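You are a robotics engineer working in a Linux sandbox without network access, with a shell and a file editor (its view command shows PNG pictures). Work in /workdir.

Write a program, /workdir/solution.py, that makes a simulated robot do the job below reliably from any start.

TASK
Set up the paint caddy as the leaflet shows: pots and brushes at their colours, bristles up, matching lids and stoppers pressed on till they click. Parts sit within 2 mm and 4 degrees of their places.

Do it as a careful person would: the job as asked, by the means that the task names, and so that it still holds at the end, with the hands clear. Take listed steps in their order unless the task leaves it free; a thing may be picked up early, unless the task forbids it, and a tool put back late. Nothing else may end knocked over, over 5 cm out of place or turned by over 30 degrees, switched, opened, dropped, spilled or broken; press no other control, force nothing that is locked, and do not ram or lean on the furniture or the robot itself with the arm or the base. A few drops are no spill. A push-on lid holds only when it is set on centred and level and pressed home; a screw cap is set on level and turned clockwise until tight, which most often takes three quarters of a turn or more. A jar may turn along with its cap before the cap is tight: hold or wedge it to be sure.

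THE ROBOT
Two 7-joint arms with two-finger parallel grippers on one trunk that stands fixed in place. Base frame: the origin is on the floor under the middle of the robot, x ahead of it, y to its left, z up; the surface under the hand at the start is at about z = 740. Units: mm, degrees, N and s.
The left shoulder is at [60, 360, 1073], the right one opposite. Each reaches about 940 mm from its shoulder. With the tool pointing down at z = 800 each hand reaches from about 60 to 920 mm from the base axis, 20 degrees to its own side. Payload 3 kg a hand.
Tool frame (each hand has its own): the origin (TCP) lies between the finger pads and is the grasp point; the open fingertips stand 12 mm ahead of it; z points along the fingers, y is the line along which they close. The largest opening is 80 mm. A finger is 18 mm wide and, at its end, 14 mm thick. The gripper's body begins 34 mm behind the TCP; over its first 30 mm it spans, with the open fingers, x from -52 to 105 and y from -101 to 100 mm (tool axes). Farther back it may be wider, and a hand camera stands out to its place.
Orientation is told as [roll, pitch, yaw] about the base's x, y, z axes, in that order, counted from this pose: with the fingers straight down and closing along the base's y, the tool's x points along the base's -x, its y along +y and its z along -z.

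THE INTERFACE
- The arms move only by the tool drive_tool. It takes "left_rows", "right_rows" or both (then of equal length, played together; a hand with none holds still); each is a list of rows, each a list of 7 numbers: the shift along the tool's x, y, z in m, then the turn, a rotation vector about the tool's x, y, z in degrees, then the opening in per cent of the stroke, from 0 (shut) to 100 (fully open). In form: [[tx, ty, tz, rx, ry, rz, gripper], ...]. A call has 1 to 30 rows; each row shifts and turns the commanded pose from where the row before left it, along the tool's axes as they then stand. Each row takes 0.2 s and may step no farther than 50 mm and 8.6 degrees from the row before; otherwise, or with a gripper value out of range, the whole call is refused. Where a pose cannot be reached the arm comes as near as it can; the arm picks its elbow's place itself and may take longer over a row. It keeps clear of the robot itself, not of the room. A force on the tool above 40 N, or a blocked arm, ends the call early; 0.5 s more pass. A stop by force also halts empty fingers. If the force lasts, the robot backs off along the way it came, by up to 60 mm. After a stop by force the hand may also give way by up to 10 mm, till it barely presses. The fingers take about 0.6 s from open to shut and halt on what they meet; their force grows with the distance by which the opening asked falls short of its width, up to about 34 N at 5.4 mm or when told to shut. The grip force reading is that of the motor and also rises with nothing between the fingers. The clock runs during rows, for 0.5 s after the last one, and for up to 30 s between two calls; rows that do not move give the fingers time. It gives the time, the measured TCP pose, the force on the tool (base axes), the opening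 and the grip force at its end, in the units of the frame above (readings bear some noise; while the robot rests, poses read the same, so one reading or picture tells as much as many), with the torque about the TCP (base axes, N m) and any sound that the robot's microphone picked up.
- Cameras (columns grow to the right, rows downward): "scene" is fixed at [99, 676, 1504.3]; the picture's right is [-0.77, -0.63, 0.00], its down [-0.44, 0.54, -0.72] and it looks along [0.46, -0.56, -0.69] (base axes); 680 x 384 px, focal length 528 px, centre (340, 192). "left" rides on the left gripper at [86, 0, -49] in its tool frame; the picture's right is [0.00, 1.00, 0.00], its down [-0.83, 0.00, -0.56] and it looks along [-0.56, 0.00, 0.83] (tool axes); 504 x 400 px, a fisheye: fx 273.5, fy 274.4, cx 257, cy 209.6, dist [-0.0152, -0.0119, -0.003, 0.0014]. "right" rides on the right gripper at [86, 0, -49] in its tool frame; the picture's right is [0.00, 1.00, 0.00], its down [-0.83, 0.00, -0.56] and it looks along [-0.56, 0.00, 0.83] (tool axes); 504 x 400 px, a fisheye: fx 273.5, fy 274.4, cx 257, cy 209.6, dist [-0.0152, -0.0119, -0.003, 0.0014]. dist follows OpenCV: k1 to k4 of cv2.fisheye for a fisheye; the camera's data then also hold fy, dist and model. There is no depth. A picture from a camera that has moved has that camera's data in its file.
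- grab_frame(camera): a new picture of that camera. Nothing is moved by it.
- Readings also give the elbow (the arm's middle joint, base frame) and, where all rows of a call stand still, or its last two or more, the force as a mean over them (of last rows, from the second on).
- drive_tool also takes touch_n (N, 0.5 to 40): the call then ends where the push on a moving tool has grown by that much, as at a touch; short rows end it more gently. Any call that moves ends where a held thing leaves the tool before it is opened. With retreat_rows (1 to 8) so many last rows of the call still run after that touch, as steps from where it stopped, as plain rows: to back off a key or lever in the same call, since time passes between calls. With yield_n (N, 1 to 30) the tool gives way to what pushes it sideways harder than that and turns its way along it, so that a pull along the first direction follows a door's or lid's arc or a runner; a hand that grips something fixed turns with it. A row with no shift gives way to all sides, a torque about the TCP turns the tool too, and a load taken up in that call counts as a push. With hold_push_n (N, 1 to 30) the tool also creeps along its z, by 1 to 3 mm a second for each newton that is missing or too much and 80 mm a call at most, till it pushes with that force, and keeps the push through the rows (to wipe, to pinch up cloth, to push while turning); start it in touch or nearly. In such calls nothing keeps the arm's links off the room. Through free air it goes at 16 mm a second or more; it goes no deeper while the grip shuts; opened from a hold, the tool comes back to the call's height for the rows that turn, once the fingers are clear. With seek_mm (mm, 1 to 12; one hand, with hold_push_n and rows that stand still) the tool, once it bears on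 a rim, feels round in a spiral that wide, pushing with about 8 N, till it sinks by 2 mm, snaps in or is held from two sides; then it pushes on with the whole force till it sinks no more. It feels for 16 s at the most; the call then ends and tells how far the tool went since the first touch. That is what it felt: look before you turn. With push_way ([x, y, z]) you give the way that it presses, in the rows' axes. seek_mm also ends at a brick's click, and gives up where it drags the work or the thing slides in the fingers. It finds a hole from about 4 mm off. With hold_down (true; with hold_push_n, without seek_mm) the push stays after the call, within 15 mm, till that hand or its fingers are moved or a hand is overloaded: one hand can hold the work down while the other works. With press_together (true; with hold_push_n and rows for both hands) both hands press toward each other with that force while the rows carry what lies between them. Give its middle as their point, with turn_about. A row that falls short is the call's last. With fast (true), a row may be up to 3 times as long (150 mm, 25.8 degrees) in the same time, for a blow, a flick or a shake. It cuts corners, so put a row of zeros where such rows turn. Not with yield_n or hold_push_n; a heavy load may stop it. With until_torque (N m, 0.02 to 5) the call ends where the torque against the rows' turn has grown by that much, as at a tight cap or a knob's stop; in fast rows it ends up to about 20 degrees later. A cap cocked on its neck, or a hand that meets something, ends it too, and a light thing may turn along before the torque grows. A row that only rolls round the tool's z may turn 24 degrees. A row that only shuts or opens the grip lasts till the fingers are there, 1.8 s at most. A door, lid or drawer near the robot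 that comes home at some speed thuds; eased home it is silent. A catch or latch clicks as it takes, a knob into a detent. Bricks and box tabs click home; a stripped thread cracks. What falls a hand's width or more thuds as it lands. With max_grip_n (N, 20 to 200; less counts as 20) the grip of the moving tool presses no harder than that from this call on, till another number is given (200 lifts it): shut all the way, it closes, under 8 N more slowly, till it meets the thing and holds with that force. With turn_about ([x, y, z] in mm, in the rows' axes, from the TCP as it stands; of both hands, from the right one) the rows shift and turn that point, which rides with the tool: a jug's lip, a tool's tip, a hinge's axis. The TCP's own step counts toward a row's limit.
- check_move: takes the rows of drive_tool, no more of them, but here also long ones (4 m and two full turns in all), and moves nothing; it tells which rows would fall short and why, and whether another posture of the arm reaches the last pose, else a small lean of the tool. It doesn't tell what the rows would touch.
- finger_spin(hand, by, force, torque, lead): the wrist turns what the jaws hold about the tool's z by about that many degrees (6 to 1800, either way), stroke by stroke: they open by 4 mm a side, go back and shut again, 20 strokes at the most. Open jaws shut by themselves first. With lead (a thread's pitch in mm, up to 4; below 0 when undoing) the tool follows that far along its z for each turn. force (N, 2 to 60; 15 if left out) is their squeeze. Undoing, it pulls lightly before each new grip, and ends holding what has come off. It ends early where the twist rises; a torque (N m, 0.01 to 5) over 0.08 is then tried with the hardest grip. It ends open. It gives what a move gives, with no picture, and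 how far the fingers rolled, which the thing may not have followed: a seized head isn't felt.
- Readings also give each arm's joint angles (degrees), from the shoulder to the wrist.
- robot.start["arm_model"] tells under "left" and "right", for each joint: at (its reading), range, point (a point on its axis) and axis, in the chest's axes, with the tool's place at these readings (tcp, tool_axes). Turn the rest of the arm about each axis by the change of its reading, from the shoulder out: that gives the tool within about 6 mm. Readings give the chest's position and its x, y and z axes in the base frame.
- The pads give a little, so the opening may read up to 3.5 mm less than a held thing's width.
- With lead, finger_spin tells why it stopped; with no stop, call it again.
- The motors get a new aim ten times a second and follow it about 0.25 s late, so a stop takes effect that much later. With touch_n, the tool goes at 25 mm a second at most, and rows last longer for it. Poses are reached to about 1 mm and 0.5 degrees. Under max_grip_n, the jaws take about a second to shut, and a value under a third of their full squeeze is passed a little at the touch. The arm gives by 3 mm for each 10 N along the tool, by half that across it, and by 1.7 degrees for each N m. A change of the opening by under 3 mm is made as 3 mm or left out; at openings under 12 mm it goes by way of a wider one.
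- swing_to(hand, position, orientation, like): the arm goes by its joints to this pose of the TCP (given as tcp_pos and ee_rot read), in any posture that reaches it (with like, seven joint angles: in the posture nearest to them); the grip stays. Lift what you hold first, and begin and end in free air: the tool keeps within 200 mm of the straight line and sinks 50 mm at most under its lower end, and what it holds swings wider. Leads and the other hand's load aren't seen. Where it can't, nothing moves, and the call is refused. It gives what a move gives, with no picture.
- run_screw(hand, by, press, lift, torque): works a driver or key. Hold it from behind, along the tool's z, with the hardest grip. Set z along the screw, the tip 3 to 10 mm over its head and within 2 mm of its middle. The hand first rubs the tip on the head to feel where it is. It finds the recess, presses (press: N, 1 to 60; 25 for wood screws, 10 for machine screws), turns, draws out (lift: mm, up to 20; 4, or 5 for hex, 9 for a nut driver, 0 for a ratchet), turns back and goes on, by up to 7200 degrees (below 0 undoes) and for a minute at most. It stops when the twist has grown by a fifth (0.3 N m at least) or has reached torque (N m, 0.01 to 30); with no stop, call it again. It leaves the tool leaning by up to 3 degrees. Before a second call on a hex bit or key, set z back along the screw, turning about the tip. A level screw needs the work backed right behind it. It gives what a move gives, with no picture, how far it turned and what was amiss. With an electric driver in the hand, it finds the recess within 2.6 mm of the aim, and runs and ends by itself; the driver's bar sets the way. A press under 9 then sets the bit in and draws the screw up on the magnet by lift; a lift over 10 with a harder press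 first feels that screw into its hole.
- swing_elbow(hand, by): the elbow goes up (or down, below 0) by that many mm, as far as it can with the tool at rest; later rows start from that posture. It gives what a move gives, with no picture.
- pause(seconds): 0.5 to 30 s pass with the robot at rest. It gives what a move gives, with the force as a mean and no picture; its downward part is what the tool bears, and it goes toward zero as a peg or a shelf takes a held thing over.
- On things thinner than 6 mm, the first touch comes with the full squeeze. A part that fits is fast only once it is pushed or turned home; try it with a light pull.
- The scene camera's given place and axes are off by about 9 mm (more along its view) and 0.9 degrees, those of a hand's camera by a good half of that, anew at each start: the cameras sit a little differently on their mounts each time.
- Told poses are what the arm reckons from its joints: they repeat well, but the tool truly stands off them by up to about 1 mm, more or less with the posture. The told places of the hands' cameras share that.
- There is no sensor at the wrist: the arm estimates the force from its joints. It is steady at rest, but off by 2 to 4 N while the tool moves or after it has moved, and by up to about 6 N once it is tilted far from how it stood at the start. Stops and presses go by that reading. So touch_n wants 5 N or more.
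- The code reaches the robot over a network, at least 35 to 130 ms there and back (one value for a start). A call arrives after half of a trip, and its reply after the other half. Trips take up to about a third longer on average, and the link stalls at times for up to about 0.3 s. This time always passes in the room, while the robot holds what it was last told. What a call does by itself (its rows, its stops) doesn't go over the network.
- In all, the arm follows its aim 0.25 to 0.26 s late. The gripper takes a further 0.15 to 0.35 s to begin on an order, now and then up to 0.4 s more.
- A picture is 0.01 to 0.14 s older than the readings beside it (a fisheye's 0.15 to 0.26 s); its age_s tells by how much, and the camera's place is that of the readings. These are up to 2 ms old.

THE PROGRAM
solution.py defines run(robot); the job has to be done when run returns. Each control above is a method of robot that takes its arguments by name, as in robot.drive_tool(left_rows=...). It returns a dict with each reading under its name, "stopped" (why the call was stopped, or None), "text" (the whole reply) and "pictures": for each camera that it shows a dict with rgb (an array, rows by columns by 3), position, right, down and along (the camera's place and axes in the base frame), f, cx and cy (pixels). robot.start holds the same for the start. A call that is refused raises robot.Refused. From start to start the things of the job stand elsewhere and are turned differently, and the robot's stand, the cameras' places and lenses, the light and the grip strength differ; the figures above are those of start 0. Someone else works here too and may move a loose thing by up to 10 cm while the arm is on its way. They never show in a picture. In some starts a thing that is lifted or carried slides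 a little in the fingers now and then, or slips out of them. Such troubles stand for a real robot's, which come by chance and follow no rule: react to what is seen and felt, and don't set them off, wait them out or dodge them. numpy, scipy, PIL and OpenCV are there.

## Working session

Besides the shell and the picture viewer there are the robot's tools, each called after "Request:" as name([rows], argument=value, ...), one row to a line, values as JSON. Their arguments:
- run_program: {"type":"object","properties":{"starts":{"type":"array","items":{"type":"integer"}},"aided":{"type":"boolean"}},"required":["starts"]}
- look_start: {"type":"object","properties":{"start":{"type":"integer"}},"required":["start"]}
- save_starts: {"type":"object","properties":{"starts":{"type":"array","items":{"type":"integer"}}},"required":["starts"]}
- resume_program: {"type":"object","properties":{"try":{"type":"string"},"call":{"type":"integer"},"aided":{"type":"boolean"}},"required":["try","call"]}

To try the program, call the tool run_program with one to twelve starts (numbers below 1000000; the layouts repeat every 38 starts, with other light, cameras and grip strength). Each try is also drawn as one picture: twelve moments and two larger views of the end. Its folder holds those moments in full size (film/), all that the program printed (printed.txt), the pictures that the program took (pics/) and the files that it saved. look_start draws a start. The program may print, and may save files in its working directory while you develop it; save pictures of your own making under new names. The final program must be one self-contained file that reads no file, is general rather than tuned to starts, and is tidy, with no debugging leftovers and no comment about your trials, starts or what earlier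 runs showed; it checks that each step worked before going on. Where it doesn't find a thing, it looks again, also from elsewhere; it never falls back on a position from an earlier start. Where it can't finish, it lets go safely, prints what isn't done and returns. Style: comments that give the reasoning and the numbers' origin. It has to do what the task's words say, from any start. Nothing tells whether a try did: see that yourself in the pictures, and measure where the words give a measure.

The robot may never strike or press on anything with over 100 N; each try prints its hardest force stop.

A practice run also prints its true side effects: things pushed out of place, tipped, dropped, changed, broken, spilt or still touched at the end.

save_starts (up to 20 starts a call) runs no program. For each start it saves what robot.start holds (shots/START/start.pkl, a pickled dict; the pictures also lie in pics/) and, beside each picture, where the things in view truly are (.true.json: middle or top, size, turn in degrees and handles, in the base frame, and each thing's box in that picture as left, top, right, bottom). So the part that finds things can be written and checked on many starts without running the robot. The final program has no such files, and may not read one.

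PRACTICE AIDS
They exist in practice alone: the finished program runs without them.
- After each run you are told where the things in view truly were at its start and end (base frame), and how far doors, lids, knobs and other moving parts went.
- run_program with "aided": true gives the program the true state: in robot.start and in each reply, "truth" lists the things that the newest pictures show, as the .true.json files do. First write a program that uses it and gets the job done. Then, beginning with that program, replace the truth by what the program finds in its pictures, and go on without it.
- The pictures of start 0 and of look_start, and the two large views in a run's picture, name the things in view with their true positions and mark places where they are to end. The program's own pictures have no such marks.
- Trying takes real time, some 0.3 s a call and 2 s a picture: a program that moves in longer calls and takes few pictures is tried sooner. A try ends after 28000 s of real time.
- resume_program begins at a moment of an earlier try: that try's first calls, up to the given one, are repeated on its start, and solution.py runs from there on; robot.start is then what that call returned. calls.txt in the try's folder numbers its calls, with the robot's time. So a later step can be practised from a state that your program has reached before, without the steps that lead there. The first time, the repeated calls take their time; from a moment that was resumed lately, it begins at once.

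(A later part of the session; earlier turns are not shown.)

```bash
cd /workdir; cat src/c_arm.py src/d_scene.py
```

```text
# -------------------------------------------------------------------------------------------------- arms

DOWN = np.diag([-1.0, 1.0, -1.0])       # the tool's axes at roll = pitch = yaw = 0
FULL_OPENING = 80.0
ROW_DEGREES = 7.5                       # a row may turn 8.6 degrees
YAW_MIDDLE = np.radians(-65)            # the left wrist's range lies about this yaw; mirrored for the right
GIVE = 0.3                              # mm per N that the arm gives along the tool


def unpack(marks):
    """Places and axes from marks: (x, y, z, lean about x, lean about y, yaw), in which paths are straight."""
    flat = marks.reshape(-1, 6)
    R = turn(flat[:, 3:] * (1, 1, 0)) @ turn(flat[:, 3:] * UP) @ DOWN
    return marks[..., :3], R.reshape(marks.shape[:-1] + (3, 3))


class Arm:
    """One arm: its kinematics, its camera and the calls that move it."""

    def __init__(self, robot, name, readings):
        self.robot, self.name, self.readings = robot, name, readings        # both arms share the readings
        self.camera = Camera(robot.start["pictures"][name])
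        self.model = {k: np.array(v, float) for k, v in robot.start["arm_model"][name].items()}
        self.opening = FULL_OPENING
        self.load = None
        self.park = Pose((430, 470 * SIDE[name], 1000), DOWN)               # beside the work, out of its way
        self.rest = self.follow(self.joints[None], self.route([self.pose, self.park])[:, None])[0][0]

    @property
    def pose(self):
        rot = Rotation.from_euler("xyz", self.readings[self.name + "_ee_rot"], degrees=True)
        return Pose(self.readings[self.name + "_tcp_pos"], rot.as_matrix() @ DOWN)

    @property
    def joints(self):
        return np.array(self.readings[self.name + "_joint angles"], float)

    @property
    def width(self):
        return self.readings[self.name + "_width"]

    @property
    def force(self):
        return np.array(self.readings[self.name + "_force"], float)

    def solids(self, pose=None):
        """Fingers, hand, camera and wrist, where they are or would be."""
        return [Boxes(boxes, pose or self.pose)
                for boxes in (finger_boxes(self.width), HAND_BODY, CAMERA_BODY, WRIST_BODY)]

    def mark(self, pose):
        lean = swing(-UP, pose.z)
        level = turn(-lean) @ pose.R @ DOWN
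        middle = YAW_MIDDLE * SIDE[self.name]
        yaw = (np.arctan2(level[1, 0], level[0, 0]) - middle + np.pi) % (2 * np.pi) - np.pi + middle
        return np.r_[pose.p, lean[:2], yaw]

    def route(self, poses, step=40.0):
        """Marks one row apart through these poses, the first one included."""
        marks = [self.mark(pose) for pose in poses]
        out = [marks[0][None]]
        for a, b in zip(marks, marks[1:]):
            n = max(np.linalg.norm(b[:3] - a[:3]) / step, np.degrees(np.linalg.norm(b[3:] - a[3:])) / ROW_DEGREES)
            out.append(np.linspace(a, b, max(int(np.ceil(n)), 1) + 1)[1:])
        return np.vstack(out)

    def follow(self, joints, marks):
        """Play routes (steps, routes, 6) with least joint motion, as the robot does.

        Returns the last joint angles and a strain for each route: 0 when easy, 1 close to a joint's limit
        or to a stretched elbow, inf when out of reach.
        """
        m = self.model
        chest, axes = np.array(self.readings["chest position"]), np.array(self.readings["chest axes"]).T
        low, high = m["range"].T.copy()
        low[3] = 27.0                                   # at this reading the elbow is fully stretched
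        joints = np.array(joints, float)
        missed = np.zeros(len(joints), bool)
        for k, (p, R) in enumerate(zip(*unpack(np.concatenate([marks, marks[[-1] * 4]])))):
            A, t = np.tile(axes, (len(joints), 1, 1)), np.tile(chest, (len(joints), 1))
            ways, points = [], []
            for j in range(7):
                ways.append(A @ m["axis"][j])
                points.append(A @ m["point"][j] + t)
                A = A @ turn(np.radians(joints[:, j:j + 1] - m["at"][j]) * m["axis"][j])
                t = points[-1] - A @ m["point"][j]
            tcp, ways = A @ m["tcp"] + t, np.stack(ways, 1)
            # A radian counts as 300 mm.
            J = np.concatenate([np.cross(ways, tcp[:, None] - np.stack(points, 1)), 300 * ways], -1)
            twist = Rotation.from_matrix(R @ (A @ m["tool_axes"].T).transpose(0, 2, 1)).as_rotvec()
            error = np.hstack([p - tcp, 300 * twist])
            step = J @ np.linalg.solve(J.transpose(0, 2, 1) @ J + 150 * np.eye(6), error[..., None])
            joints = np.clip(joints + np.degrees(step[..., 0]).clip(-25, 25), low, high)
            missed |= np.linalg.norm(error, axis=1) > (150 if k < len(marks) + 3 else 3)
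        margin = np.minimum(joints - low, high - joints)
        strain = (((32 - margin).clip(0) / 22) ** 2).sum(1)
        return joints, np.where(missed | (margin.min(1) < 10), np.inf, strain)

    def strain(self, poses):
        """The strain of reaching each pose from the parking place."""
        marks = np.array([self.mark(pose) for pose in poses])
        strain = self.follow(np.tile(self.rest, (len(marks), 1)), np.linspace(self.mark(self.park), marks, 16))[1]
        near_seam = np.abs(marks[:, 5] - YAW_MIDDLE * SIDE[self.name]) > np.radians(160)
        return np.where(near_seam, np.inf, strain)

    def rows(self, poses, step, most=None):
        """Rows count from the measured pose, so each call also takes out what the last one fell short by."""
        marks = self.route([self.pose] + list(poses), step)
        if most and len(marks) > most + 1:
            marks = marks[np.linspace(0, len(marks) - 1, most + 1).round().astype(int)]
        p, R = unpack(marks)
        shifts = np.einsum("nji,nj->ni", R[:-1], np.diff(p, axis=0)) / 1000
        turns = Rotation.from_matrix(R[:-1].transpose(0, 2, 1) @ R[1:]).as_rotvec(degrees=True)
        return [row + self.still()[0][6:] for row in np.hstack([shifts, turns]).tolist()]

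    def still(self, count=1):
        return [[0.0] * 6 + [float(100 * self.opening / FULL_OPENING)]] * count

    def drive(self, rows, **options):
        """Play rows; returns why they were stopped (or None) and what was heard."""
        stopped, heard = None, ""
        while rows and not stopped:
            reply = self.robot.drive_tool(**{self.name + "_rows": rows[:30]}, **options)
            self.readings.update(reply)
            stopped, heard, rows = reply["stopped"], heard + str(reply.get("heard") or ""), rows[30:]
        if self.load:
            self.load.pose = self.pose @ self.load.hold
        return stopped, heard

    def reaches(self, poses):
        reply = self.robot.check_move(**{self.name + "_rows": self.rows(poses, 40.0, most=30)})
        return "fall short" not in reply["text"]

    def move(self, *poses, step=40.0):
        """Through free air; two still rows let the arm come to rest, as a fisheye's picture is 0.26 s old."""
        stopped, _ = self.drive(self.rows(poses, step) + self.still(2))
        if stopped:
            raise Trouble(f"the {self.name} arm was stopped: {stopped}")
        if np.linalg.norm(self.pose.p - poses[-1].p) > 25:
            raise Trouble(f"the {self.name} arm fell short")

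    def feel(self, shift, force=8.0, step=5.0):
        """Shift slowly, without a turn, till the push has grown by `force`; returns as drive does."""
        return self.drive(self.rows([self.pose.moved(shift)], step), touch_n=force)

    def seek(self, way, force):
        """Let the robot feel for the hole that the held part has just missed, and push it in along `way`."""
        return self.drive(self.still(10), hold_push_n=force, seek_mm=4.0, push_way=(way @ self.pose.R).tolist())

    def grip(self, opening):
        self.opening = min(opening, FULL_OPENING)
        self.drive(self.still())

    def reset_posture(self):
        """Long runs of rows let the elbow wander; from the parking place it can swing back."""
        if np.abs(self.joints - self.rest).max() > 25 or np.linalg.norm(self.pose.p - self.park.p) > 30:
            self.readings.update(self.robot.swing_to(
                hand=self.name, position=self.park.p.tolist(), orientation=[0, 0, 0], like=self.rest.tolist()))


# ------------------------------------------------------------------------------------------------- scene

ROOM_CAP = 40.0             # more room than this makes no difference
GOOD_FIT = 0.5              # right poses have 0.7 or more of their outline on edges, wrong ones under 0.4
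# The rack under a brush, in the brush's frame with x up: its floor and two notched rails; measured in pictures.
RACK = [(-18.5, -14, -25, 25, 27.5, 89.5), (-18.5, 0.5, -25, 25, 27.5, 37.5), (-18.5, 0.5, -25, 25, 79.5, 89.5)]


def x_up(pose):
    """The same pose of a turned part, rolled so that its x is as upright as can be."""
    return pose.spun(np.arctan2(pose.R[2, 1], pose.R[2, 0]))


class Scene:
    """What is known of the table and of the things on it. A part whose pose is None has to be sought."""
    CELL = 5.0

    def __init__(self):
        self.caddy = None
        self.parts = [Part(kind, colour) for kind in KINDS for colour in COLOURS]
        self.rack = []
        self.leaflet_x = np.inf
        self.grid = plan_grid(self.CELL) + TABLE_Z * UP
        self.bare = np.zeros(self.grid.shape[:2], bool)

    def part(self, kind, colour):
        return self.parts[KINDS.index(kind) * len(COLOURS) + COLOURS.index(colour)]

    def solids(self, *skip):
        """The caddy and the parts that rest somewhere."""
        things = [self.caddy] + [part for part in self.parts if not part.hold]
        return [thing for thing in things if thing and thing.pose and thing not in skip]

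    def map_table(self, views):
        """Mark where the views show the bare, pale green table."""
        seen, green = np.zeros((2,) + self.bare.shape)
        for view in views:
            near = np.linalg.norm(self.grid - view.eye.p, axis=-1) < 480
            near[near] = view.sees(self.grid[near], self.solids())
            r, g, b = sample(view.rgb, view.pixels(self.grid[near])).T
            seen[near] += 1
            green[near] += (r > 0.62 * g) & (r < 0.92 * g) & (b > 0.62 * g) & (b < 0.93 * g)
        bare = cv2.medianBlur((green > 0.5 * seen).astype(np.uint8), 5)
        self.bare = np.where(seen > 0, bare > 0, self.bare)

    def floor(self, points):
        """The mat's height, or the table's where it is bare for 10 mm round."""
        clear = cv2.erode(self.bare.astype(np.uint8), np.ones((5, 5))).astype(np.float32)
        return MAT_Z - (MAT_Z - TABLE_Z) * sample(clear, ((points - self.grid[0, 0]) / self.CELL)[..., 1::-1])

    def room(self, points, margins, solids):
        """The least room in each set of points (sets, n, 3) beyond the margin that each point asks for."""
        x, _, z = np.moveaxis(points, -1, 0)
        # The floor is known better than the things, so the fingertips may come four times closer to it.
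        room = np.minimum(4 * (z - self.floor(points) - 2 * margins), ROOM_CAP)
        leaflet = (self.leaflet_x - x) * np.sin(LEAFLET_SLOPE) + (z - TABLE_Z) * np.cos(LEAFLET_SLOPE)
        room = np.minimum(room, leaflet - 4 - margins)
        margins = np.broadcast_to(margins, room.shape)
        squares = np.sum(points ** 2, -1)
        for solid in solids:
            middle = solid.middle
            near = squares - 2 * points @ middle < (solid.extent + ROOM_CAP) ** 2 - middle @ middle
            room[near] = np.minimum(room[near], solid.gap(points[near]) - margins[near])
        return room.min(-1)

    def free_spot(self, part):
        """A bare piece of table for this part that both hands reach, as far from other things as need be."""
        room = cv2.distanceTransform(np.pad(self.bare, 1).astype(np.uint8), cv2.DIST_L2, 5)[1:-1, 1:-1] * self.CELL
        room = room - part.length / 2 * (part.kind == "brush") - part.radius
        for solid in self.solids(part) + self.rack:
            room = np.minimum(room, solid.gap(self.grid + 10 * UP) - part.extent - 25)
        cost = np.linalg.norm(self.grid[..., :2] - (470, 0), axis=-1) + 4 * (35 - room).clip(0)
        cost[room < 8] = np.inf
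        at = np.unravel_index(cost.argmin(), cost.shape)
        return self.grid[at] if cost[at] < 400 else None

    def set_caddy(self, pose):
        self.caddy.pose = pose
        for part in self.parts:
            if part.home:
                part.pose = self.caddy.seat(part)

    def is_gone(self, thing, views):
        """Whether near views that should show the thing's paint show none."""
        painted = []
        for view in views:
            P, n, paints = thing.outline(view.eye.p)
            P = P - 2.5 * n
            seen = view.sees(P, self.solids(thing)) & (np.linalg.norm(P - view.eye.p, axis=1) < 330)
            for k in np.unique(paints[seen]):
                painted.extend(sample(view.paint[k], view.pixels(P[seen & (paints == k)])) > 0.1)
        return len(painted) > 40 and np.mean(painted) < 0.45

    def refit(self, part, views):
        """Fit a resting part from a rough pose in the nearest views; returns how well it fits."""
        others = self.solids(part)
        probe = part.pose.place([(0, 0, 0), (0, 0, part.painted[-1][3])])
        views = sorted((v for v in views if v.sees(probe, others).any()),
                       key=lambda v: np.linalg.norm(v.eye.p - part.middle))[:5]
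        if len(views) < 2:
            return 0.0
        agree = fit(part, views, others, [8, 5, 3], [8, 8, 4, 7, 7, 7])
        if agree < 0.2:
            return 0.0
        tilt = 7.0
        if degrees_between(part.pose.z, UP) < 3.5:              # within the fit's error of standing level
            part.pose, tilt = part.pose.nudged(0, swing(part.pose.z, UP), part.middle), 0.01
        agree = fit(part, views, others, [2, 1.2], [3, 3, 3, tilt, tilt, 5])
        lowest = part.pose.place(part.skin())[:, 2].min()
        supported = TABLE_Z - 5 < lowest < MAT_Z + 24 or 0 < self.caddy.gap(part.middle) + 20 < 110
        return agree if supported else 0.0

    def search(self, part, views):
        """Look for a part among the patches of its colour that nothing else accounts for."""
        part.pose = None
        known = [s for s in self.solids() + self.caddy.rings() if s.colour == part.colour]
        top = self.caddy.pose.p[2]
        candidates = []
        for view in views:
            for rays in view.patches(part.colour, known):
                supports = [MAT_Z - 2] + [MAT_Z + 12] * (part.kind == "brush")
                if np.isfinite(self.caddy.depth(view.eye.p, rays.mean(0))):
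                    supports += [top] + [top + SEAT[part.kind] + 5] * (part.kind != "brush")
                candidates += guesses(part, view, rays, supports)
        best, tried = (GOOD_FIT, None), []
        for _, pose in sorted(candidates, key=lambda c: -c[0] - 0.1 * (c[1].z[2] > 0.9)):
            trial = part.at(pose)
            if trial.middle[0] > self.leaflet_x or any(
                    np.linalg.norm(trial.middle - t.middle) < 7 and degrees_between(pose.z, t.pose.z) < 20
                    for t in tried):
                continue
            tried.append(part.at(pose))
            agree = self.refit(trial, views) + 0.05 * (trial.pose.z[2] > 0.9)
            if agree > best[0]:
                best = (agree, trial.pose)
            if best[0] > 0.85 or len(tried) > 14:
                break
        part.pose = best[1]
        if part.pose and part.kind == "brush":
            self.orient_brush(part, views)
        return part.pose is not None

    def orient_brush(self, brush, views):
        """The handle looks alike both ways round; the bristles tell which end is which."""
        flipped = brush.at(brush.pose @ Pose(brush.painted[-1][3] * UP, DOWN))
        others = self.solids(brush)
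        if bristle_contrast(flipped, views, others) > bristle_contrast(brush, views, others):
            brush.pose = flipped.pose
        on_rack = abs(brush.middle[2] - MAT_Z - 18.5) < 4 and abs(brush.pose.z[2]) < 0.1
        if on_rack and all(np.linalg.norm(piece.pose.p - brush.pose.p) > 20 for piece in self.rack):
            self.rack.append(Boxes(RACK, x_up(brush.pose)))

    def notice_changes(self, views):
        """Loose parts may be moved at any time: seek those that are gone, or still missing, in these views."""
        for part in self.parts:
            if not part.home and not part.hold and (part.pose is None or self.is_gone(part, views)):
                self.search(part, views)

    def track_caddy(self, view):
        """Follow the small shifts that pushing parts in gives the caddy; returns how well it fits."""
        seen = Caddy(self.caddy.pose)
        agree = fit(seen, [view], self.solids(self.caddy), [6, 4, 2, 1], [4, 4, 0.01, 0.01, 0.01, 1.5], seen.pose)
        if agree > 0.35:
            self.set_caddy(seen.pose)
        return agree

    def is_seated(self, part, views):
        """Whether the views show the part in its place; None if they show too little of it to tell."""
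        seat = self.caddy.seat(part)
        trial = part.at(seat)
        if self.is_gone(part, views):
            return False
        others = self.solids(part) + [ring for ring in self.caddy.rings() if ring.colour == part.colour]
        if fit(trial, views, others, [4, 2, 1], [2, 2, 2, 2, 2, 0.01]) < 0.4:
            return None
        return np.linalg.norm(trial.pose.p - seat.p) < 3 and degrees_between(trial.pose.z, seat.z) < 4
```

```bash
cd /workdir; cat src/e_plan.py
```

```text
# ---------------------------------------------------------------------------------------------- planning

# Opening of the jaws round each part: 7 to 9 mm to spare on each side.
OPENING = {"pot": 68.0, "lid": 74.0, "stopper": 32.0, "brush": 27.0}
# Heights on the part that the fingertips may reach down to when it is to be put in: a pot by its top, a lid
# by its skirt, a stopper by the knob just over its flange, a brush by its ferrule.
FINGERTIP_AT = {"pot": (37,), "lid": (3, 8), "stopper": (11.5,), "brush": (103,)}
# Heights at which a part may be taken when it has to change hands, which leave the above places free.
HANDLE_AT = {"pot": (14,), "lid": (7.5,), "stopper": (1,), "brush": (58, 49, 12)}
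# How far a part goes in from its first touch, and the gap above that from which the camera sees past it.
ENTRY = {"pot": 22.0, "lid": 12.0, "stopper": 9.0, "brush": 22.0}
HOVER = {"pot": 70.0, "lid": 55.0, "stopper": 45.0, "brush": 40.0}
STAND_OFF = 75.0            # from here the hand's camera looks straight at what it is about to grip
PASS_COST, RELAY_COST = 2.0, 3.5


class Grip:
    """A way to hold a part: its pose in the tool frame, and whether it can be put in from there."""

    def __init__(self, hold, placing, cost=0.0):
        self.hold, self.placing, self.cost = hold, placing, cost


def grips(kind):
    def hold(height, degrees, depth):
        R = turn([0, np.pi - np.radians(degrees), 0])           # at 0 degrees the part's top faces the palm
        return Pose(depth * UP - R[:, 2] * height, R)

    found = []
    for (rank, tip), degrees in itertools.product(enumerate(FINGERTIP_AT[kind]), (0, 15, -15, 30, -30)):
        corner = 9 * (np.cos(np.radians(degrees)) + abs(np.sin(np.radians(degrees))))       # of the 18 mm pad
        found.append(Grip(hold(tip + corner, degrees, PAD_MIDDLE), True, rank + abs(degrees) / 30))
    for (rank, height), depth, degrees in itertools.product(
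            enumerate(HANDLE_AT[kind]), (PAD_MIDDLE, 7.5), (*range(-165, -59, 15), *range(60, 181, 15))):
        found.append(Grip(hold(height, degrees, depth), False, 0.4 * rank + 0.1 * (depth - PAD_MIDDLE)))
    return found


def crowding(room):
    """The cost of having so little room: nothing from 14 mm on, impossible under 2 mm."""
    return np.where(room < 2, np.inf, ((14 - room).clip(0) / 6) ** 2)


@functools.lru_cache
def hand_skin(opening):
    """Points on the hand, and the margin each asks for: the body's shape is known less well than the fingers'."""
    fingers = Boxes(finger_boxes(opening), Pose()).skin(6.0)
    body = np.vstack([Boxes(HAND_BODY + CAMERA_BODY, Pose()).skin(14.0), Boxes(WRIST_BODY, Pose()).skin(30.0)])
    return np.vstack([fingers, body]), np.r_[np.zeros(len(fingers)), np.full(len(body), 5.0)]


def aligned(tool, hold, goal):
    """The tool pose nearest to `tool` that has the held part at `goal`, whatever its roll."""
    held = tool @ hold
    return tool.nudged(goal.p - held.p, swing(held.z, goal.z), held.p)


def way_up(part):
    """The way along which a resting part is approached and lifted."""
    return part.pose.z if part.pose.z[2] > 0.9 else UP


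def centred(hold):
    """Shutting jaws bring a round part into the plane between them."""
    return Pose(hold.p * (1, 0, 1), turn([0, np.arctan2(hold.z[0], hold.z[2]), 0]))


class Planner:
    """Chooses poses by their cost: strain of the arm, lack of room, lean of the tool."""

    def __init__(self, scene, arms):
        self.scene, self.arms = scene, arms

    def other(self, arm):
        return self.arms[OTHER[arm.name]]

    def room(self, tools, opening, skip=(), load=None, more=()):
        points, margins = hand_skin(opening)
        if load:
            skin = load.hold.place(load.skin(8.0))
            points, margins = np.vstack([points, skin]), np.r_[margins, np.zeros(len(skin))]
        solids = self.scene.solids(*skip) + self.scene.rack + list(more)
        return self.scene.room(np.array([tool.place(points) for tool in tools]), margins, solids)

    def stances(self, arm, part, pose, options, beneath=()):
        """For each grip the best (cost, tool pose) with the part at `pose`."""
        upright = x_up(pose)
        tools = [(grip, upright.spun(roll) @ grip.hold.inverse())
                 for grip in options for roll in np.radians(range(0, 360, 15))]
        tools = [(grip, tool) for grip, tool in tools if tool.z[2] < -0.64]         # leaning 50 degrees at most
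        best = dict.fromkeys(options, (np.inf, None))
        if not tools:
            return best
        cost = np.maximum(arm.strain([tool for _, tool in tools]),
                          arm.strain([tool.moved(90 * UP) for _, tool in tools]))
        # Jaws that close level centre the part; others push it along the table.
        cost += [(degrees_between(t.z, -UP) / 35) ** 2 + (t.R[2, 1] / 0.25) ** 2 for _, t in tools]
        able = np.flatnonzero(np.isfinite(cost))
        if len(able):
            cost[able] += crowding(self.room([tools[i][1] for i in able], OPENING[part.kind], [part, *beneath]))
        for i in able:
            grip, tool = tools[i]
            if cost[i] < best[grip][0]:
                best[grip] = (cost[i], tool)
        return best

    def seatings(self, arm, part, options):
        placing = [grip for grip in options if grip.placing]
        # A stopper's flange keeps the fingertips off its own lid.
        beneath = [self.scene.part("lid", part.colour)] * (part.kind == "stopper")
        return self.stances(arm, part, self.scene.caddy.seat(part), placing, beneath)

    def takeovers(self, part, hold, seatings):
        """Ways for the other hand to take a part held so: (cost, its grip, its tool in the giver's frame)."""
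        points, margins = hand_skin(OPENING[part.kind])
        giver = Boxes(finger_boxes(OPENING[part.kind]) + finger_boxes(2 * part.radius - 6)
                      + HAND_BODY + CAMERA_BODY + WRIST_BODY, Pose())
        found = []
        for grip, (seating, _) in seatings.items():
            for quarter in range(4 if np.isfinite(seating) else 0):
                tool = hold.spun(quarter * np.pi / 2) @ grip.hold.inverse()
                if tool.z[2] < 0.3:                     # the wrists need 75 degrees between them
                    room = np.min(giver.gap(tool.place(points)) - margins)
                    # Crossed jaws are better: each pair then centres the part along the other's pads.
                    found.append((seating + grip.cost + crowding(room) + 0.5 * (quarter % 2 == 0), grip, tool))
        return sorted((f for f in found if np.isfinite(f[0])), key=lambda f: f[0])

    def meeting(self, giver, part, takeovers):
        """Where the two hands meet, as low as there is room: (cost, grip, giver's tool, taker's tool)."""
        taker, options = self.other(giver), []
        across = np.array([0.0, -SIDE[giver.name], 0.0])
        for cost, grip, relative in takeovers[:4]:
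            for degrees in range(0, 360, 20):
                R = turn(np.radians(degrees) * across) @ turn(swing(unit(UP - relative.z), across))
                for x, z in itertools.product((440, 540), (880, 940, 1000)):
                    give = Pose((x, 0, z) - R @ relative.p / 2, R)
                    take = give @ relative
                    if max(give.z[2], take.z[2]) < 0.1:
                        options.append((cost + (z - 880) / 120 + 2 + give.z[2] + take.z[2], grip, give, take))
        if not options:
            return np.inf, None, None, None
        cost = np.array([option[0] for option in options])
        for arm, k in ((giver, 2), (taker, 3)):
            for back in (0, STAND_OFF):
                able = np.flatnonzero(np.isfinite(cost))
                if len(able):
                    tools = [options[i][k].moved(-back * options[i][k].z) for i in able]
                    cost[able] += arm.strain(tools) / 2
                    cost[able] += crowding(self.room(tools, OPENING[part.kind], [part]) - 20)
        return (cost.min(),) + options[cost.argmin()][1:]

    def set_downs(self, arm, part, options):
        """For each grip the best (cost, tool pose) to leave the part on a free spot, upright if it can stand."""
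        best = dict.fromkeys(options, (np.inf, None))
        spot = self.scene.free_spot(part)
        if spot is None:
            return best
        lying = RESTING[part.kind][part.kind != "brush"]
        for tilt, yaw in [(0, 0)] * (part.kind != "brush") + [(lying, yaw) for yaw in range(0, 360, 45)]:
            pose = Pose(spot, turn(np.radians(yaw) * UP) @ turn([0, np.radians(tilt), 0]))
            middle = pose.p + pose.z * part.length / 2
            pose = pose.moved((spot - middle) * (1, 1, 0) + (TABLE_Z - pose.place(part.skin())[:, 2].min()) * UP)
            fitting = [grip for grip in options if (grip.placing and part.kind != "brush") == (tilt == 0)]
            for grip, stance in self.stances(arm, part, pose, fitting).items():
                best[grip] = min(best[grip], stance, key=lambda s: s[0])
        return best

    def pick(self, part, may_relay):
        """The cheapest way to take up a part, counting what has to follow: (arm, grip, tool pose, next step)."""
        options = grips(part.kind)
        seatings = {arm: self.seatings(arm, part, options) for arm in self.arms.values()}
        least = min(cost for found in seatings.values() for cost, _ in found.values())
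        plans = [(np.inf,)]
        for arm in self.arms.values():
            takes = [(cost + grip.cost, grip, tool)
                     for grip, (cost, tool) in self.stances(arm, part, part.pose, options).items() if tool]
            takes.sort(key=lambda take: take[0])
            plans += [(cost + seatings[arm][grip][0], arm, grip, tool, "insert")
                      for cost, grip, tool in takes if grip.placing]
            for cost, grip, tool in takes[:12]:
                if not grip.placing and cost + least + PASS_COST < min(plan[0] for plan in plans):
                    plans += [(cost + PASS_COST + takeover[0], arm, grip, tool, "pass")
                              for takeover in self.takeovers(part, grip.hold, seatings[self.other(arm)])[:1]]
            extra = RELAY_COST + least + PASS_COST * (part.kind == "brush")
            if may_relay and takes and takes[0][0] + extra < min(plan[0] for plan in plans):
                downs = self.set_downs(arm, part, [grip for _, grip, _ in takes[:8]])
                plans += [(cost + extra + downs[grip][0], arm, grip, tool, "relay") for cost, grip, tool in takes[:8]]
        best = min(plans, key=lambda plan: plan[0])
        if np.isinf(best[0]):
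            raise Trouble("no hand has the reach and the room for it")
        return best[1:]

    def viewpoint(self, arm, point, distance, unlike=(), variety=35.0):
        """The best (cost, tool pose) to look at a point from, the camera turned well away from `unlike`."""
        tools = []
        for yaw, pitch in itertools.product(np.radians(range(0, 360, 30)), np.radians((-15, 5, 25))):
            R = turn(yaw * UP) @ turn([0, pitch, 0]) @ DOWN
            tools.append(Pose(point - R @ (CAMERA_MOUNT.z * distance + CAMERA_MOUNT.p), R))
        cost = arm.strain(tools) + crowding(self.room(tools, arm.opening, load=arm.load) - 15)
        for i, tool in enumerate(tools):
            eye, mark = tool @ CAMERA_MOUNT, arm.mark(tool) - arm.mark(arm.pose)
            cost[i] += np.linalg.norm(mark[:3]) / 600 + np.linalg.norm(mark[3:]) / 4
            cost[i] += sum((max(variety - degrees_between(eye.z, way), 0) / 12) ** 2 for way in unlike)
            cost[i] += 3 * any(s.depth(eye.p, eye.z) < distance - 45 for s in self.scene.solids())
        return cost.min(), tools[cost.argmin()]

    def path(self, arm, goal):
        """Up, across and down, as low as leaves 20 mm of room; None if there is no such way."""
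        points = hand_skin(arm.opening)[0]
        if arm.load:
            points = np.vstack([points, arm.load.hold.place(arm.load.skin())])
        other = self.other(arm)
        in_the_way = other.solids() + [other.load] * bool(other.load)
        for height in (825, 860, 900, 940, 990, 1040):          # the first clears a pot that has not been seen
            way = [pose.moved(max(height - pose.place(points)[:, 2].min(), 0) * UP) for pose in (arm.pose, goal)]
            tools = [Pose(p, R) for p, R in zip(*unpack(arm.route(way, 25.0)))]
            if self.room(tools, arm.opening, load=arm.load, more=in_the_way).min() > 20:
                return way + [goal] if arm.reaches(way + [goal]) else None
        return None
```

```bash
cd /workdir; cat src/f_job.py; cat dev/dbg.py dev/mk.sh
```

```text
# --------------------------------------------------------------------------------------------------- job

TRIES = 6                   # troubles with one part before the next one has its turn
PRESS = 28.0                # push fits take up to about 25 N


class Job:
    def __init__(self, robot):
        self.robot = robot
        readings = dict(robot.start)
        self.arms = {hand: Arm(robot, hand, readings) for hand in HANDS}
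        self.scene = Scene()
        self.planner = Planner(self.scene, self.arms)

    # ---- moving and looking

    def travel(self, arm, goal):
        """Through free air to a pose; the other arm first gets out of the way, unless it holds out a part."""
        other = self.planner.other(arm)
        if not other.load:
            self.park(other)
        path = self.planner.path(arm, goal)
        if path is None:
            self.park(arm)
            path = self.planner.path(arm, goal)
        if path is None:
            raise Trouble(f"the {arm.name} arm finds no way")
        arm.move(*path)

    def park(self, arm):
        if np.linalg.norm(arm.pose.p - arm.park.p) > 30:
            path = self.planner.path(arm, arm.park)
            if path is None:                        # high over everything, the joints may go their own way
                arm.move(arm.pose.moved(max(1060 - arm.pose.p[2], 0) * UP))
            else:
                arm.move(*path)
        arm.reset_posture()

    def view(self, arm, picture):
        carried = [a.load.at(a.load.pose) for a in self.arms.values() if a.load]
        return View(arm.camera, picture["rgb"], arm.pose, arm.solids()[:2] + self.planner.other(arm).solids(), carried)

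    def look(self, arm):
        return self.view(arm, self.robot.grab_frame(camera=arm.name)["pictures"][arm.name])

    def look_at(self, point, distance, arm=None, unlike=(), variety=35.0):
        """A view of the point as a list, which is empty if no hand can get one."""
        arms = [arm] if arm else [a for a in self.arms.values() if a.load] or self.arms.values()
        (cost, tool), arm = min(((self.planner.viewpoint(a, point, distance, unlike, variety), a) for a in arms),
                                key=lambda option: option[0][0])
        if np.isinf(cost):
            return []
        self.travel(arm, tool)
        return [self.look(arm)]

    def look_around(self, point, distance, count=2):
        views = []
        for _ in range(count):
            views += self.look_at(point, distance, unlike=[view.eye.z for view in views])
        return views

    def sweep(self, around):
        """Pairs of views of `around`, and then of the whole table, the nearest spots first."""
        spots = [(x, y, MAT_Z) for x in (350, 560, 760) for y in (-400, -170, 60, 290, 520)]
        for spot in sorted(np.array([(*around[:2], MAT_Z)] + spots), key=lambda s: np.linalg.norm(s - around)):
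            yield self.look_around(spot, 320)

    # ---- finding things

    def find_caddy(self, views, around):
        for views in itertools.chain([views], self.sweep(around)):
            matches = [search_caddy(view, MAT_Z + CADDY_SIZE[2]) for view in views]
            score, pose = max(matches, key=lambda match: match[0], default=(0, None))
            if score > 0.27:                        # the rings score 0.3 and more, other patterns under 0.25
                return pose
        raise Trouble("the caddy is nowhere to be seen")

    def measure_caddy(self):
        """Find the caddy anew after it has been moved."""
        scene = self.scene
        views = self.look_around(scene.caddy.pose.p, 280, 3)
        guesses = itertools.chain([scene.caddy.pose], (search_caddy(view, scene.caddy.pose.p[2])[1] for view in views))
        before = scene.caddy.pose
        for guess in guesses:
            scene.set_caddy(guess)
            for spans in ([10, 8, 6], [4, 2, 1]):
                seen = Caddy(scene.caddy.pose)
                agree = fit(seen, views, scene.solids(scene.caddy), spans, [15, 15, 4, 3, 3, 5])
                scene.set_caddy(seen.pose)
            if agree > GOOD_FIT:
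                scene.notice_changes(views)
                return
        scene.set_caddy(before)
        raise Trouble("the caddy cannot be made out")

    def survey(self):
        """Find the caddy, calibrate the cameras on it, then find the leaflets, the parts and the bare table."""
        scene = self.scene
        first = [self.view(arm, self.robot.start["pictures"][arm.name]) for arm in self.arms.values()]
        between_hands = np.mean([arm.pose.p for arm in self.arms.values()], 0)
        caddy = scene.caddy = Caddy(self.find_caddy(first, between_hands))
        # Till they are measured, the leaflets are taken to stand right behind the caddy.
        scene.leaflet_x = caddy.pose.place(caddy.skin(400))[:, 0].max() + 20
        views = []
        for arm in self.arms.values():
            # A camera's shift and turn on its mount only come apart if the views differ in way and distance.
            for along, distance in ((0, 300), (60, 230), (-60, 230), (0, 210), (-80, 260), (80, 260)):
                unlike = [view.eye.z for view in views if view.camera is arm.camera]
                views += self.look_at(caddy.pose.place((0, along, 0)), distance, arm, unlike, 45.0)
                if len(views) == 1:
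                    caddy.pose = self.find_caddy(views, caddy.pose.p)
        for spans in ([10, 8, 6], [4, 3], [2, 1.5, 1]):
            agree = fit(caddy, views, [], spans, [20, 20, 5, 3, 3, 5], calibrate=True)
        if agree < 0.65:
            raise Trouble("the views of the caddy do not agree")
        scene.leaflet_x = search_leaflets(first + views, scene.leaflet_x - 20)
        for y, arm in ((-200, "right"), (-50, "right"), (200, "left"), (380, "left")):
            views += self.look_at(np.array([scene.leaflet_x - 130, y, MAT_Z]), 300, self.arms[arm])
        scene.notice_changes(first + views)
        scene.map_table(first + views)

    def find(self, part):
        for views in self.sweep(part.last_seen if part.last_seen is not None else self.scene.caddy.pose.p):
            self.scene.notice_changes(views)
            self.scene.map_table(views)
            if part.pose:
                return
        raise Trouble("it is nowhere to be seen")

    # ---- handling a part

    def close_on(self, arm, part):
        """Shut the jaws and check by their opening that they hold the part; returns how it sits in them."""
        arm.grip(0)
        hold = centred(arm.pose.inverse() @ part.pose)
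        height = hold.local(PAD_MIDDLE * UP)[2]
        widths = [2 * r for r0, r1, h0, h1 in part.cones if h0 - 12 < height < h1 + 12 for r in (r0, r1)]
        if not min(widths) - 4 < arm.width < max(widths) + 2.5:             # the pads give by up to 3.5 mm
            arm.grip(OPENING[part.kind])
            arm.move(arm.pose.moved(-STAND_OFF * arm.pose.z), step=15.0)
            raise Trouble("the jaws did not meet it")
        return hold

    def approach(self, arm, tool, way):
        """Feel the way to a grip against `way`; the later legs take out the error of the first."""
        for back, gain in ((14, 1.0), (6, 0.6), (0, 0.4)):
            for force in (8.0, 12.0):               # the force reading drifts by some newtons, so ask twice
                error = tool.p + back * way - arm.pose.p
                stopped, _ = arm.feel(gain * error + (1 - gain) * (error @ way) * way, force, step=10.0)
                if not stopped:
                    break
            if stopped and np.linalg.norm(arm.pose.p - tool.p) > 4:
                arm.move(arm.pose.moved(STAND_OFF * way), step=15.0)
                raise Trouble("the fingers met something on their way")
        if stopped:
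            arm.move(arm.pose.moved(1.0 * way))

    def take_up(self, part, may_relay):
        """Look at the part from two sides, grip it and lift it; returns the step that is to follow."""
        scene = self.scene
        arm, grip, tool, step = self.planner.pick(part, may_relay)
        if abs(arm.joints[2]) > 50:                 # the elbow has wandered far to one side
            self.park(arm)
        arm.grip(OPENING[part.kind])
        believed = part.at(part.pose)
        above = tool.moved(STAND_OFF * way_up(part))
        views = self.look_at(part.middle, 200, arm, [(above @ CAMERA_MOUNT).z])
        self.travel(arm, above)
        views.append(self.look(arm))
        if scene.refit(part, views) < GOOD_FIT:
            part.pose = None
        scene.notice_changes(views)
        if part.pose is None or np.linalg.norm(part.middle - believed.middle) > 15 \
                or degrees_between(part.pose.z, believed.pose.z) > 15:
            raise Trouble("it is not where it was")
        if scene.is_gone(scene.caddy, views):
            self.measure_caddy()
            raise Trouble("the caddy has been moved")
        tool, way = aligned(tool, grip.hold, part.pose), way_up(part)
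        if self.planner.room([tool], arm.opening, [part])[0] < 0:
            raise Trouble("there is less room round it than it seemed")
        arm.move(tool.moved(STAND_OFF * way))
        self.approach(arm, tool, way)
        part.hold, arm.load = self.close_on(arm, part), part
        part.placing = grip.placing
        arm.move(arm.pose.moved(35 * way), step=12.0)
        return step

    def let_go(self, arm, way):
        """Ease off, open, and draw back along `way`."""
        part = arm.load
        for _ in range(3):
            if arm.force @ way > 7:
                arm.move(arm.pose.moved(GIVE * (arm.force @ way) * way))
        arm.load = part.hold = None
        arm.grip(OPENING[part.kind])
        arm.move(arm.pose.moved((STAND_OFF + 20) * way), step=15.0)

    def measure_hold(self, arm, views):
        """How the part really sits in the fingers: it may have slid along them or swung between them."""
        part = arm.load
        for view in views:
            view.carried = []
        best = (0.3, None)
        for slid in (0, 8, 16):
            trial = part.at(part.pose.moved(-slid * UP))
            agree = fit(trial, views, self.scene.solids(), [7, 4, 2, 1], [1.5, 0.5, 3, 0.7, 4, 0.7], arm.pose)
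            best = max(best, (agree, trial.pose), key=lambda b: b[0])
            if agree > 0.6:
                break
        if best[1] is None:
            raise Trouble("it does not sit in the fingers as it should")
        part.pose, part.hold = best[1], arm.pose.inverse() @ best[1]
        for view in views:
            view.carried = [part.at(part.pose)]

    def hand_over(self, giver):
        """Pass the part to the other hand, which takes it so that it can be put in."""
        part, taker = giver.load, self.planner.other(giver)
        seatings = self.planner.seatings(taker, part, grips(part.kind))
        cost, grip, give, take = self.planner.meeting(giver, part, self.planner.takeovers(part, part.hold, seatings))
        if np.isinf(cost):
            raise Trouble("the hands find no way to pass it")
        self.travel(giver, give)
        taker.grip(OPENING[part.kind])
        self.travel(taker, take.moved(-STAND_OFF * take.z))
        self.measure_hold(giver, [self.look(giver), self.look(taker)])
        take = aligned(take, grip.hold, part.pose)
        taker.move(take.moved(-0.6 * STAND_OFF * take.z))
        self.approach(taker, take, -take.z)
        part.hold = self.close_on(taker, part)
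        giver.load, taker.load, part.placing = None, part, True
        giver.grip(OPENING[part.kind])
        giver.move(giver.pose.moved(-STAND_OFF * giver.pose.z), step=20.0)
        self.park(giver)

    def set_down(self, arm):
        """Leave the part on a free spot of the table, where either hand can take it anew."""
        part = arm.load
        grip = Grip(part.hold, part.placing)
        _, tool = self.planner.set_downs(arm, part, [grip])[grip]
        if tool is None:
            raise Trouble("there is no free spot to leave it on")
        self.travel(arm, tool.moved(35 * UP))
        arm.feel(tool.p - 8 * UP - arm.pose.p, 6.0, step=3.0)
        self.let_go(arm, UP)

    def insert(self, arm):
        """Measure the part and the caddy from just above, put the part in, press it home and check it."""
        part, scene = arm.load, self.scene
        entry, pressed = ENTRY[part.kind], part.kind in ("lid", "stopper")
        grip = Grip(part.hold, True)
        for last_try in (False, True):
            _, tool = self.planner.seatings(arm, part, [grip])[grip]
            if tool is None:
                raise Trouble("the hand cannot bring it to its place")
            self.travel(arm, tool.moved((entry + HOVER[part.kind]) * scene.caddy.pose.z))
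            view = self.look(arm)
            self.measure_hold(arm, [view])
            if scene.track_caddy(view) > (0.35 if last_try else 0.6):
                break
            self.measure_caddy()
        else:
            raise Trouble("the caddy cannot be made out")
        seat = scene.caddy.seat(part)

        def short():
            return (part.pose.p - seat.p) @ seat.z

        arm.move(aligned(tool, part.hold, seat).moved((entry + 24) * seat.z), step=20.0)
        # The joints stick by up to a millimetre, so full corrections overshoot; shrinking ones settle to 0.5.
        for gap, gain in ((14, 0.7), (8, 0.5), (3, 0.4)):
            aside = seat.p + short() * seat.z - part.pose.p
            if arm.feel(gain * aside - (short() - entry - gap) * seat.z)[0]:
                break
        _, heard = arm.feel(-(short() + 6) * seat.z, 7.0, step=3.0)
        print("   touch", aside, short(), heard)
        if short() > 4 or pressed and "snap" not in heard:
            _, heard = arm.seek(-seat.z, PRESS if pressed else 10.0)
        print("   end", part.pose.p - seat.p, heard, arm.force)
        if short() > 5 and not (pressed and "snap" in heard):
            arm.move(arm.pose.moved((entry + 35) * seat.z), step=10.0)
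            raise Trouble("it did not go in")
        self.let_go(arm, seat.z)
        part.home, part.pose = True, seat
        view = self.look(arm)
        scene.track_caddy(view)
        print("   seated", scene.is_seated(part, [view]))

    def recover(self):
        """After a trouble: see which hand still holds something, and get the empty ones clear."""
        for arm in self.arms.values():
            part = arm.load
            if part and arm.width < 2 * min(min(cone[:2]) for cone in part.cones) - 4:
                arm.load = part.hold = part.pose = None
                part.last_seen = arm.pose.p
                arm.grip(OPENING[part.kind])

    def finish(self, part):
        """Bring one part home; after each trouble, go on from wherever that has left it."""
        troubles = relays = in_hand = 0
        step = None
        while not part.home and troubles < TRIES:
            arm = next((a for a in self.arms.values() if a.load), None)
            try:
                if arm is None:
                    if part.pose is None:
                        self.find(part)
                    part.last_seen, in_hand = part.middle, 0
                    step = self.take_up(part, relays < 2)
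                elif step == "relay" or in_hand >= 2:
                    relays += 1
                    self.set_down(arm)
                elif step == "pass":
                    self.hand_over(arm)
                    step = "insert"
                else:
                    self.insert(arm)
            except (Trouble, self.robot.Refused) as trouble:
                print(f"{part}: {trouble}")
                troubles, in_hand = troubles + 1, in_hand + 1
                self.recover()
        if not part.home:
            raise Trouble("gave up")


def run(robot):
    job = Job(robot)
    job.survey()
    for part in job.scene.parts:
        job.finish(part)
    for arm in job.arms.values():
        job.park(arm)


# ======================= development wrapper (never part of the final file)
import pickle as _pk, time as _time, traceback as _tb
np.set_printoptions(suppress=True, precision=1, linewidth=200)
_NAMES = {"pot": "non-spill pot", "lid": "funnel lid", "stopper": "pot stopper", "brush": "chubby brush"}
class _Rec:
    def __init__(s, robot):
        s.r, s.start, s.Refused, s.log, s.truth, s.n, s.clock = robot, robot.start, robot.Refused, [("start", {}, robot.start)], robot.start.get("truth"), 0, 0
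    def __getattr__(s, name):
        def call(**k):
            r = getattr(s.r, name)(**k)
            s.n += 1; s.log.append((name, k, r)); s.clock = r.get("clock", s.clock)
            if r.get("truth"): s.truth = r["truth"]
            odd = [l for l in r["text"].split("\n") if name != "grab_frame" and not l.startswith(("clock", "left_", "right_", "chest", "stops so far", "every row")) and "joints allow" not in l and "changed by as much" not in l]
            if odd: print("   [%d %s]" % (s.n, name), " | ".join(odd)[:230])
            return r
        return call
_rec = None
def _true(part, fresh=False):
    if not _rec.truth: return ""
    T = [t for t in _rec.truth if t["name"] == _NAMES[part.kind]]
    if not T: return "no truth"
    t = min(T, key=lambda t: np.linalg.norm(np.array(t["centre"]) - part.middle))
    return "err %s tilt %.0f/%s" % (part.middle - t["centre"], degrees_between(part.pose.z, UP), t["tilt"])
def _after(cls, name, f):
    orig = getattr(cls, name)
    def g(self, *a, **k):
        t = _time.process_time(); r = orig(self, *a, **k); f(self, r, _time.process_time() - t, *a, **k); return r
    setattr(cls, name, g)
_fit = fit; _last = [0]
def fit(*a, **k):
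    _last[0] = _fit(*a, **k); return _last[0]
def _say(*a): print("%4d %5.0fs" % (_rec.n, _rec.clock), *a)
def _sv(job, r, t):
    s = job.scene; _say("survey cpu %.0f" % t, "caddy", s.caddy.pose.p, "tilt %.1f" % degrees_between(s.caddy.pose.z, UP), "leaflet", s.leaflet_x, "rack", len(s.rack))
    for p in s.parts:
        if not p.pose: print("     NOT FOUND", p)
        elif VERBOSE or (p.kind != "brush" and p.pose.z[2] < 0.99) or (p.kind == "brush" and p.pose.z[0] < 0.99): print("    ", p, p.middle, np.round(p.pose.z, 2).tolist(), _true(p))
    cv2.imwrite("bare.png", s.bare.astype("u1") * 255)
VERBOSE = False
_after(Job, "survey", _sv)
_after(Planner, "pick", lambda s, r, t, part, *a: _say("PLAN", part, part.middle, r[0].name, r[3], "phi %.0f" % np.degrees(np.arctan2(r[1].hold.z[0], -r[1].hold.z[2])), "lean/yaw", np.degrees(r[0].mark(r[2])[3:]).round(), "cpu %.1f" % t))
_after(Job, "close_on", lambda s, r, t, arm, part: _say("  grip", arm.name, arm.width, _true(part), "hold", r.p))
_after(Job, "measure_hold", lambda s, r, t, arm, v: _say("  hold", arm.load.hold.p, "axis", np.degrees(arm.load.hold.z[:2]), "agree %.2f" % _last[0], _true(arm.load)))
_after(Scene, "track_caddy", lambda s, r, t, v: _say("  caddy", s.caddy.pose.p, "agree %.2f" % r))
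_run = run
def run(robot):
    global _rec
    _rec = _Rec(robot)
    try: _run(_rec)
    except Exception: print(_tb.format_exc()[-1500:])
    finally:
        _say("END cpu %.0f" % _time.process_time()); _pk.dump(_rec.log, open("log.pk", "wb"))
#!/bin/bash
cd /workdir; cat src/*.py dev/dbg.py "$@" > solution.py; python -m py_compile solution.py
```

```bash
cd /workdir; ls; ls runs 2>/dev/null | tail; cat dev/rp.py dev/stats.py; ls dev/v | head -30; ls shots/0 shots/0/pics
```

```text
__pycache__
dev
pics
runs
shots
solution.py
src
start0
v
004_start0
005_start1
006_start1
007_start1
008_start1
009_start1
010_start1
011_start1
012_start1
013_start1
# replay helpers
import pickle,glob,sys,time,json,os
exec(''.join(open(f).read() for f in sorted(glob.glob('/workdir/src/*.py'))))
_o=open('/workdir/dev/off.py').read(); exec(_o[_o.index('np.set_printoptions'):])
NAMES = {"pot": "non-spill pot", "lid": "funnel lid", "stopper": "pot stopper", "brush": "chubby brush"}
def rundir(r): return glob.glob(f'/workdir/runs/{int(r):03d}_*')[0]
def load(r,ncal=12,calibrate=True):
    """job with calibrated cameras, views by call number"""
    log=pickle.load(open(rundir(r)+'/log.pk','rb'))
    class Rb: start=log[0][2]
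    job=Job(Rb); rd=job.arms['left'].readings; V={}; TR={}
    first=[job.view(a,Rb.start['pictures'][a.name]) for a in job.arms.values()]
    for n,(name,k,rep) in enumerate(log):
        if name=='grab_frame': V[n]=job.view(job.arms[k['camera']],rep['pictures'][k['camera']]); V[n].truth=rep.get('truth'); V[n].hand=k['camera']; V[n].state=dict(rd)
        elif name!='check_move': rd.update(rep)
    vs=list(V.values())[:ncal]
    if calibrate:
        cad=job.scene.caddy=Caddy(max((search_caddy(v,776) for v in vs[:2]),key=lambda m:m[0])[1])
        for sp in ([10,8,6],[4,3],[2,1.5,1]): fit(cad,vs,[],sp,[20,20,5,3,3,5],calibrate=True)
    job.first=first
    return job,V,log
import json,numpy as np,pickle
def truth(i):
    T={}
    for c in ('scene','left','right'):
        for t in json.load(open(f'/workdir/shots/{i}/pics/000_{c}.true.json'))['things']:
            T[(t['name'],tuple(t['centre']))]=t
    return list(T.values())
if __name__=='__main__':
  names=set()
  for i in range(38):
    T=truth(i)
    for t in T: names.add((t['name'],tuple(t['size'])))
    def f(n): return ' '.join('(%d,%d,%d%s)'%(*t['centre'],(' t%d'%t['tilt']) if t['tilt'] not in(0,90) else '') for t in T if t['name']==n)
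    c=[t for t in T if t['name']=='paint caddy'][0]
    b=[t for t in T if t['name']=='chubby brush']
    print(i,'C',c['centre'],c['yaw'],c['tilt'],'B',[t['yaw'] for t in b][:1],f('chubby brush'))
    print('   P',f('non-spill pot'),'L',f('funnel lid'),'S',f('pot stopper'))
  print(names)
shots/0:
pics
start.pkl

shots/0/pics:
000_left.json
000_left.png
000_left.true.json
000_right.json
000_right.png
000_right.true.json
000_scene.json
000_scene.png
000_scene.true.jsonls: cannot access 'dev/v': No such file or directory
```

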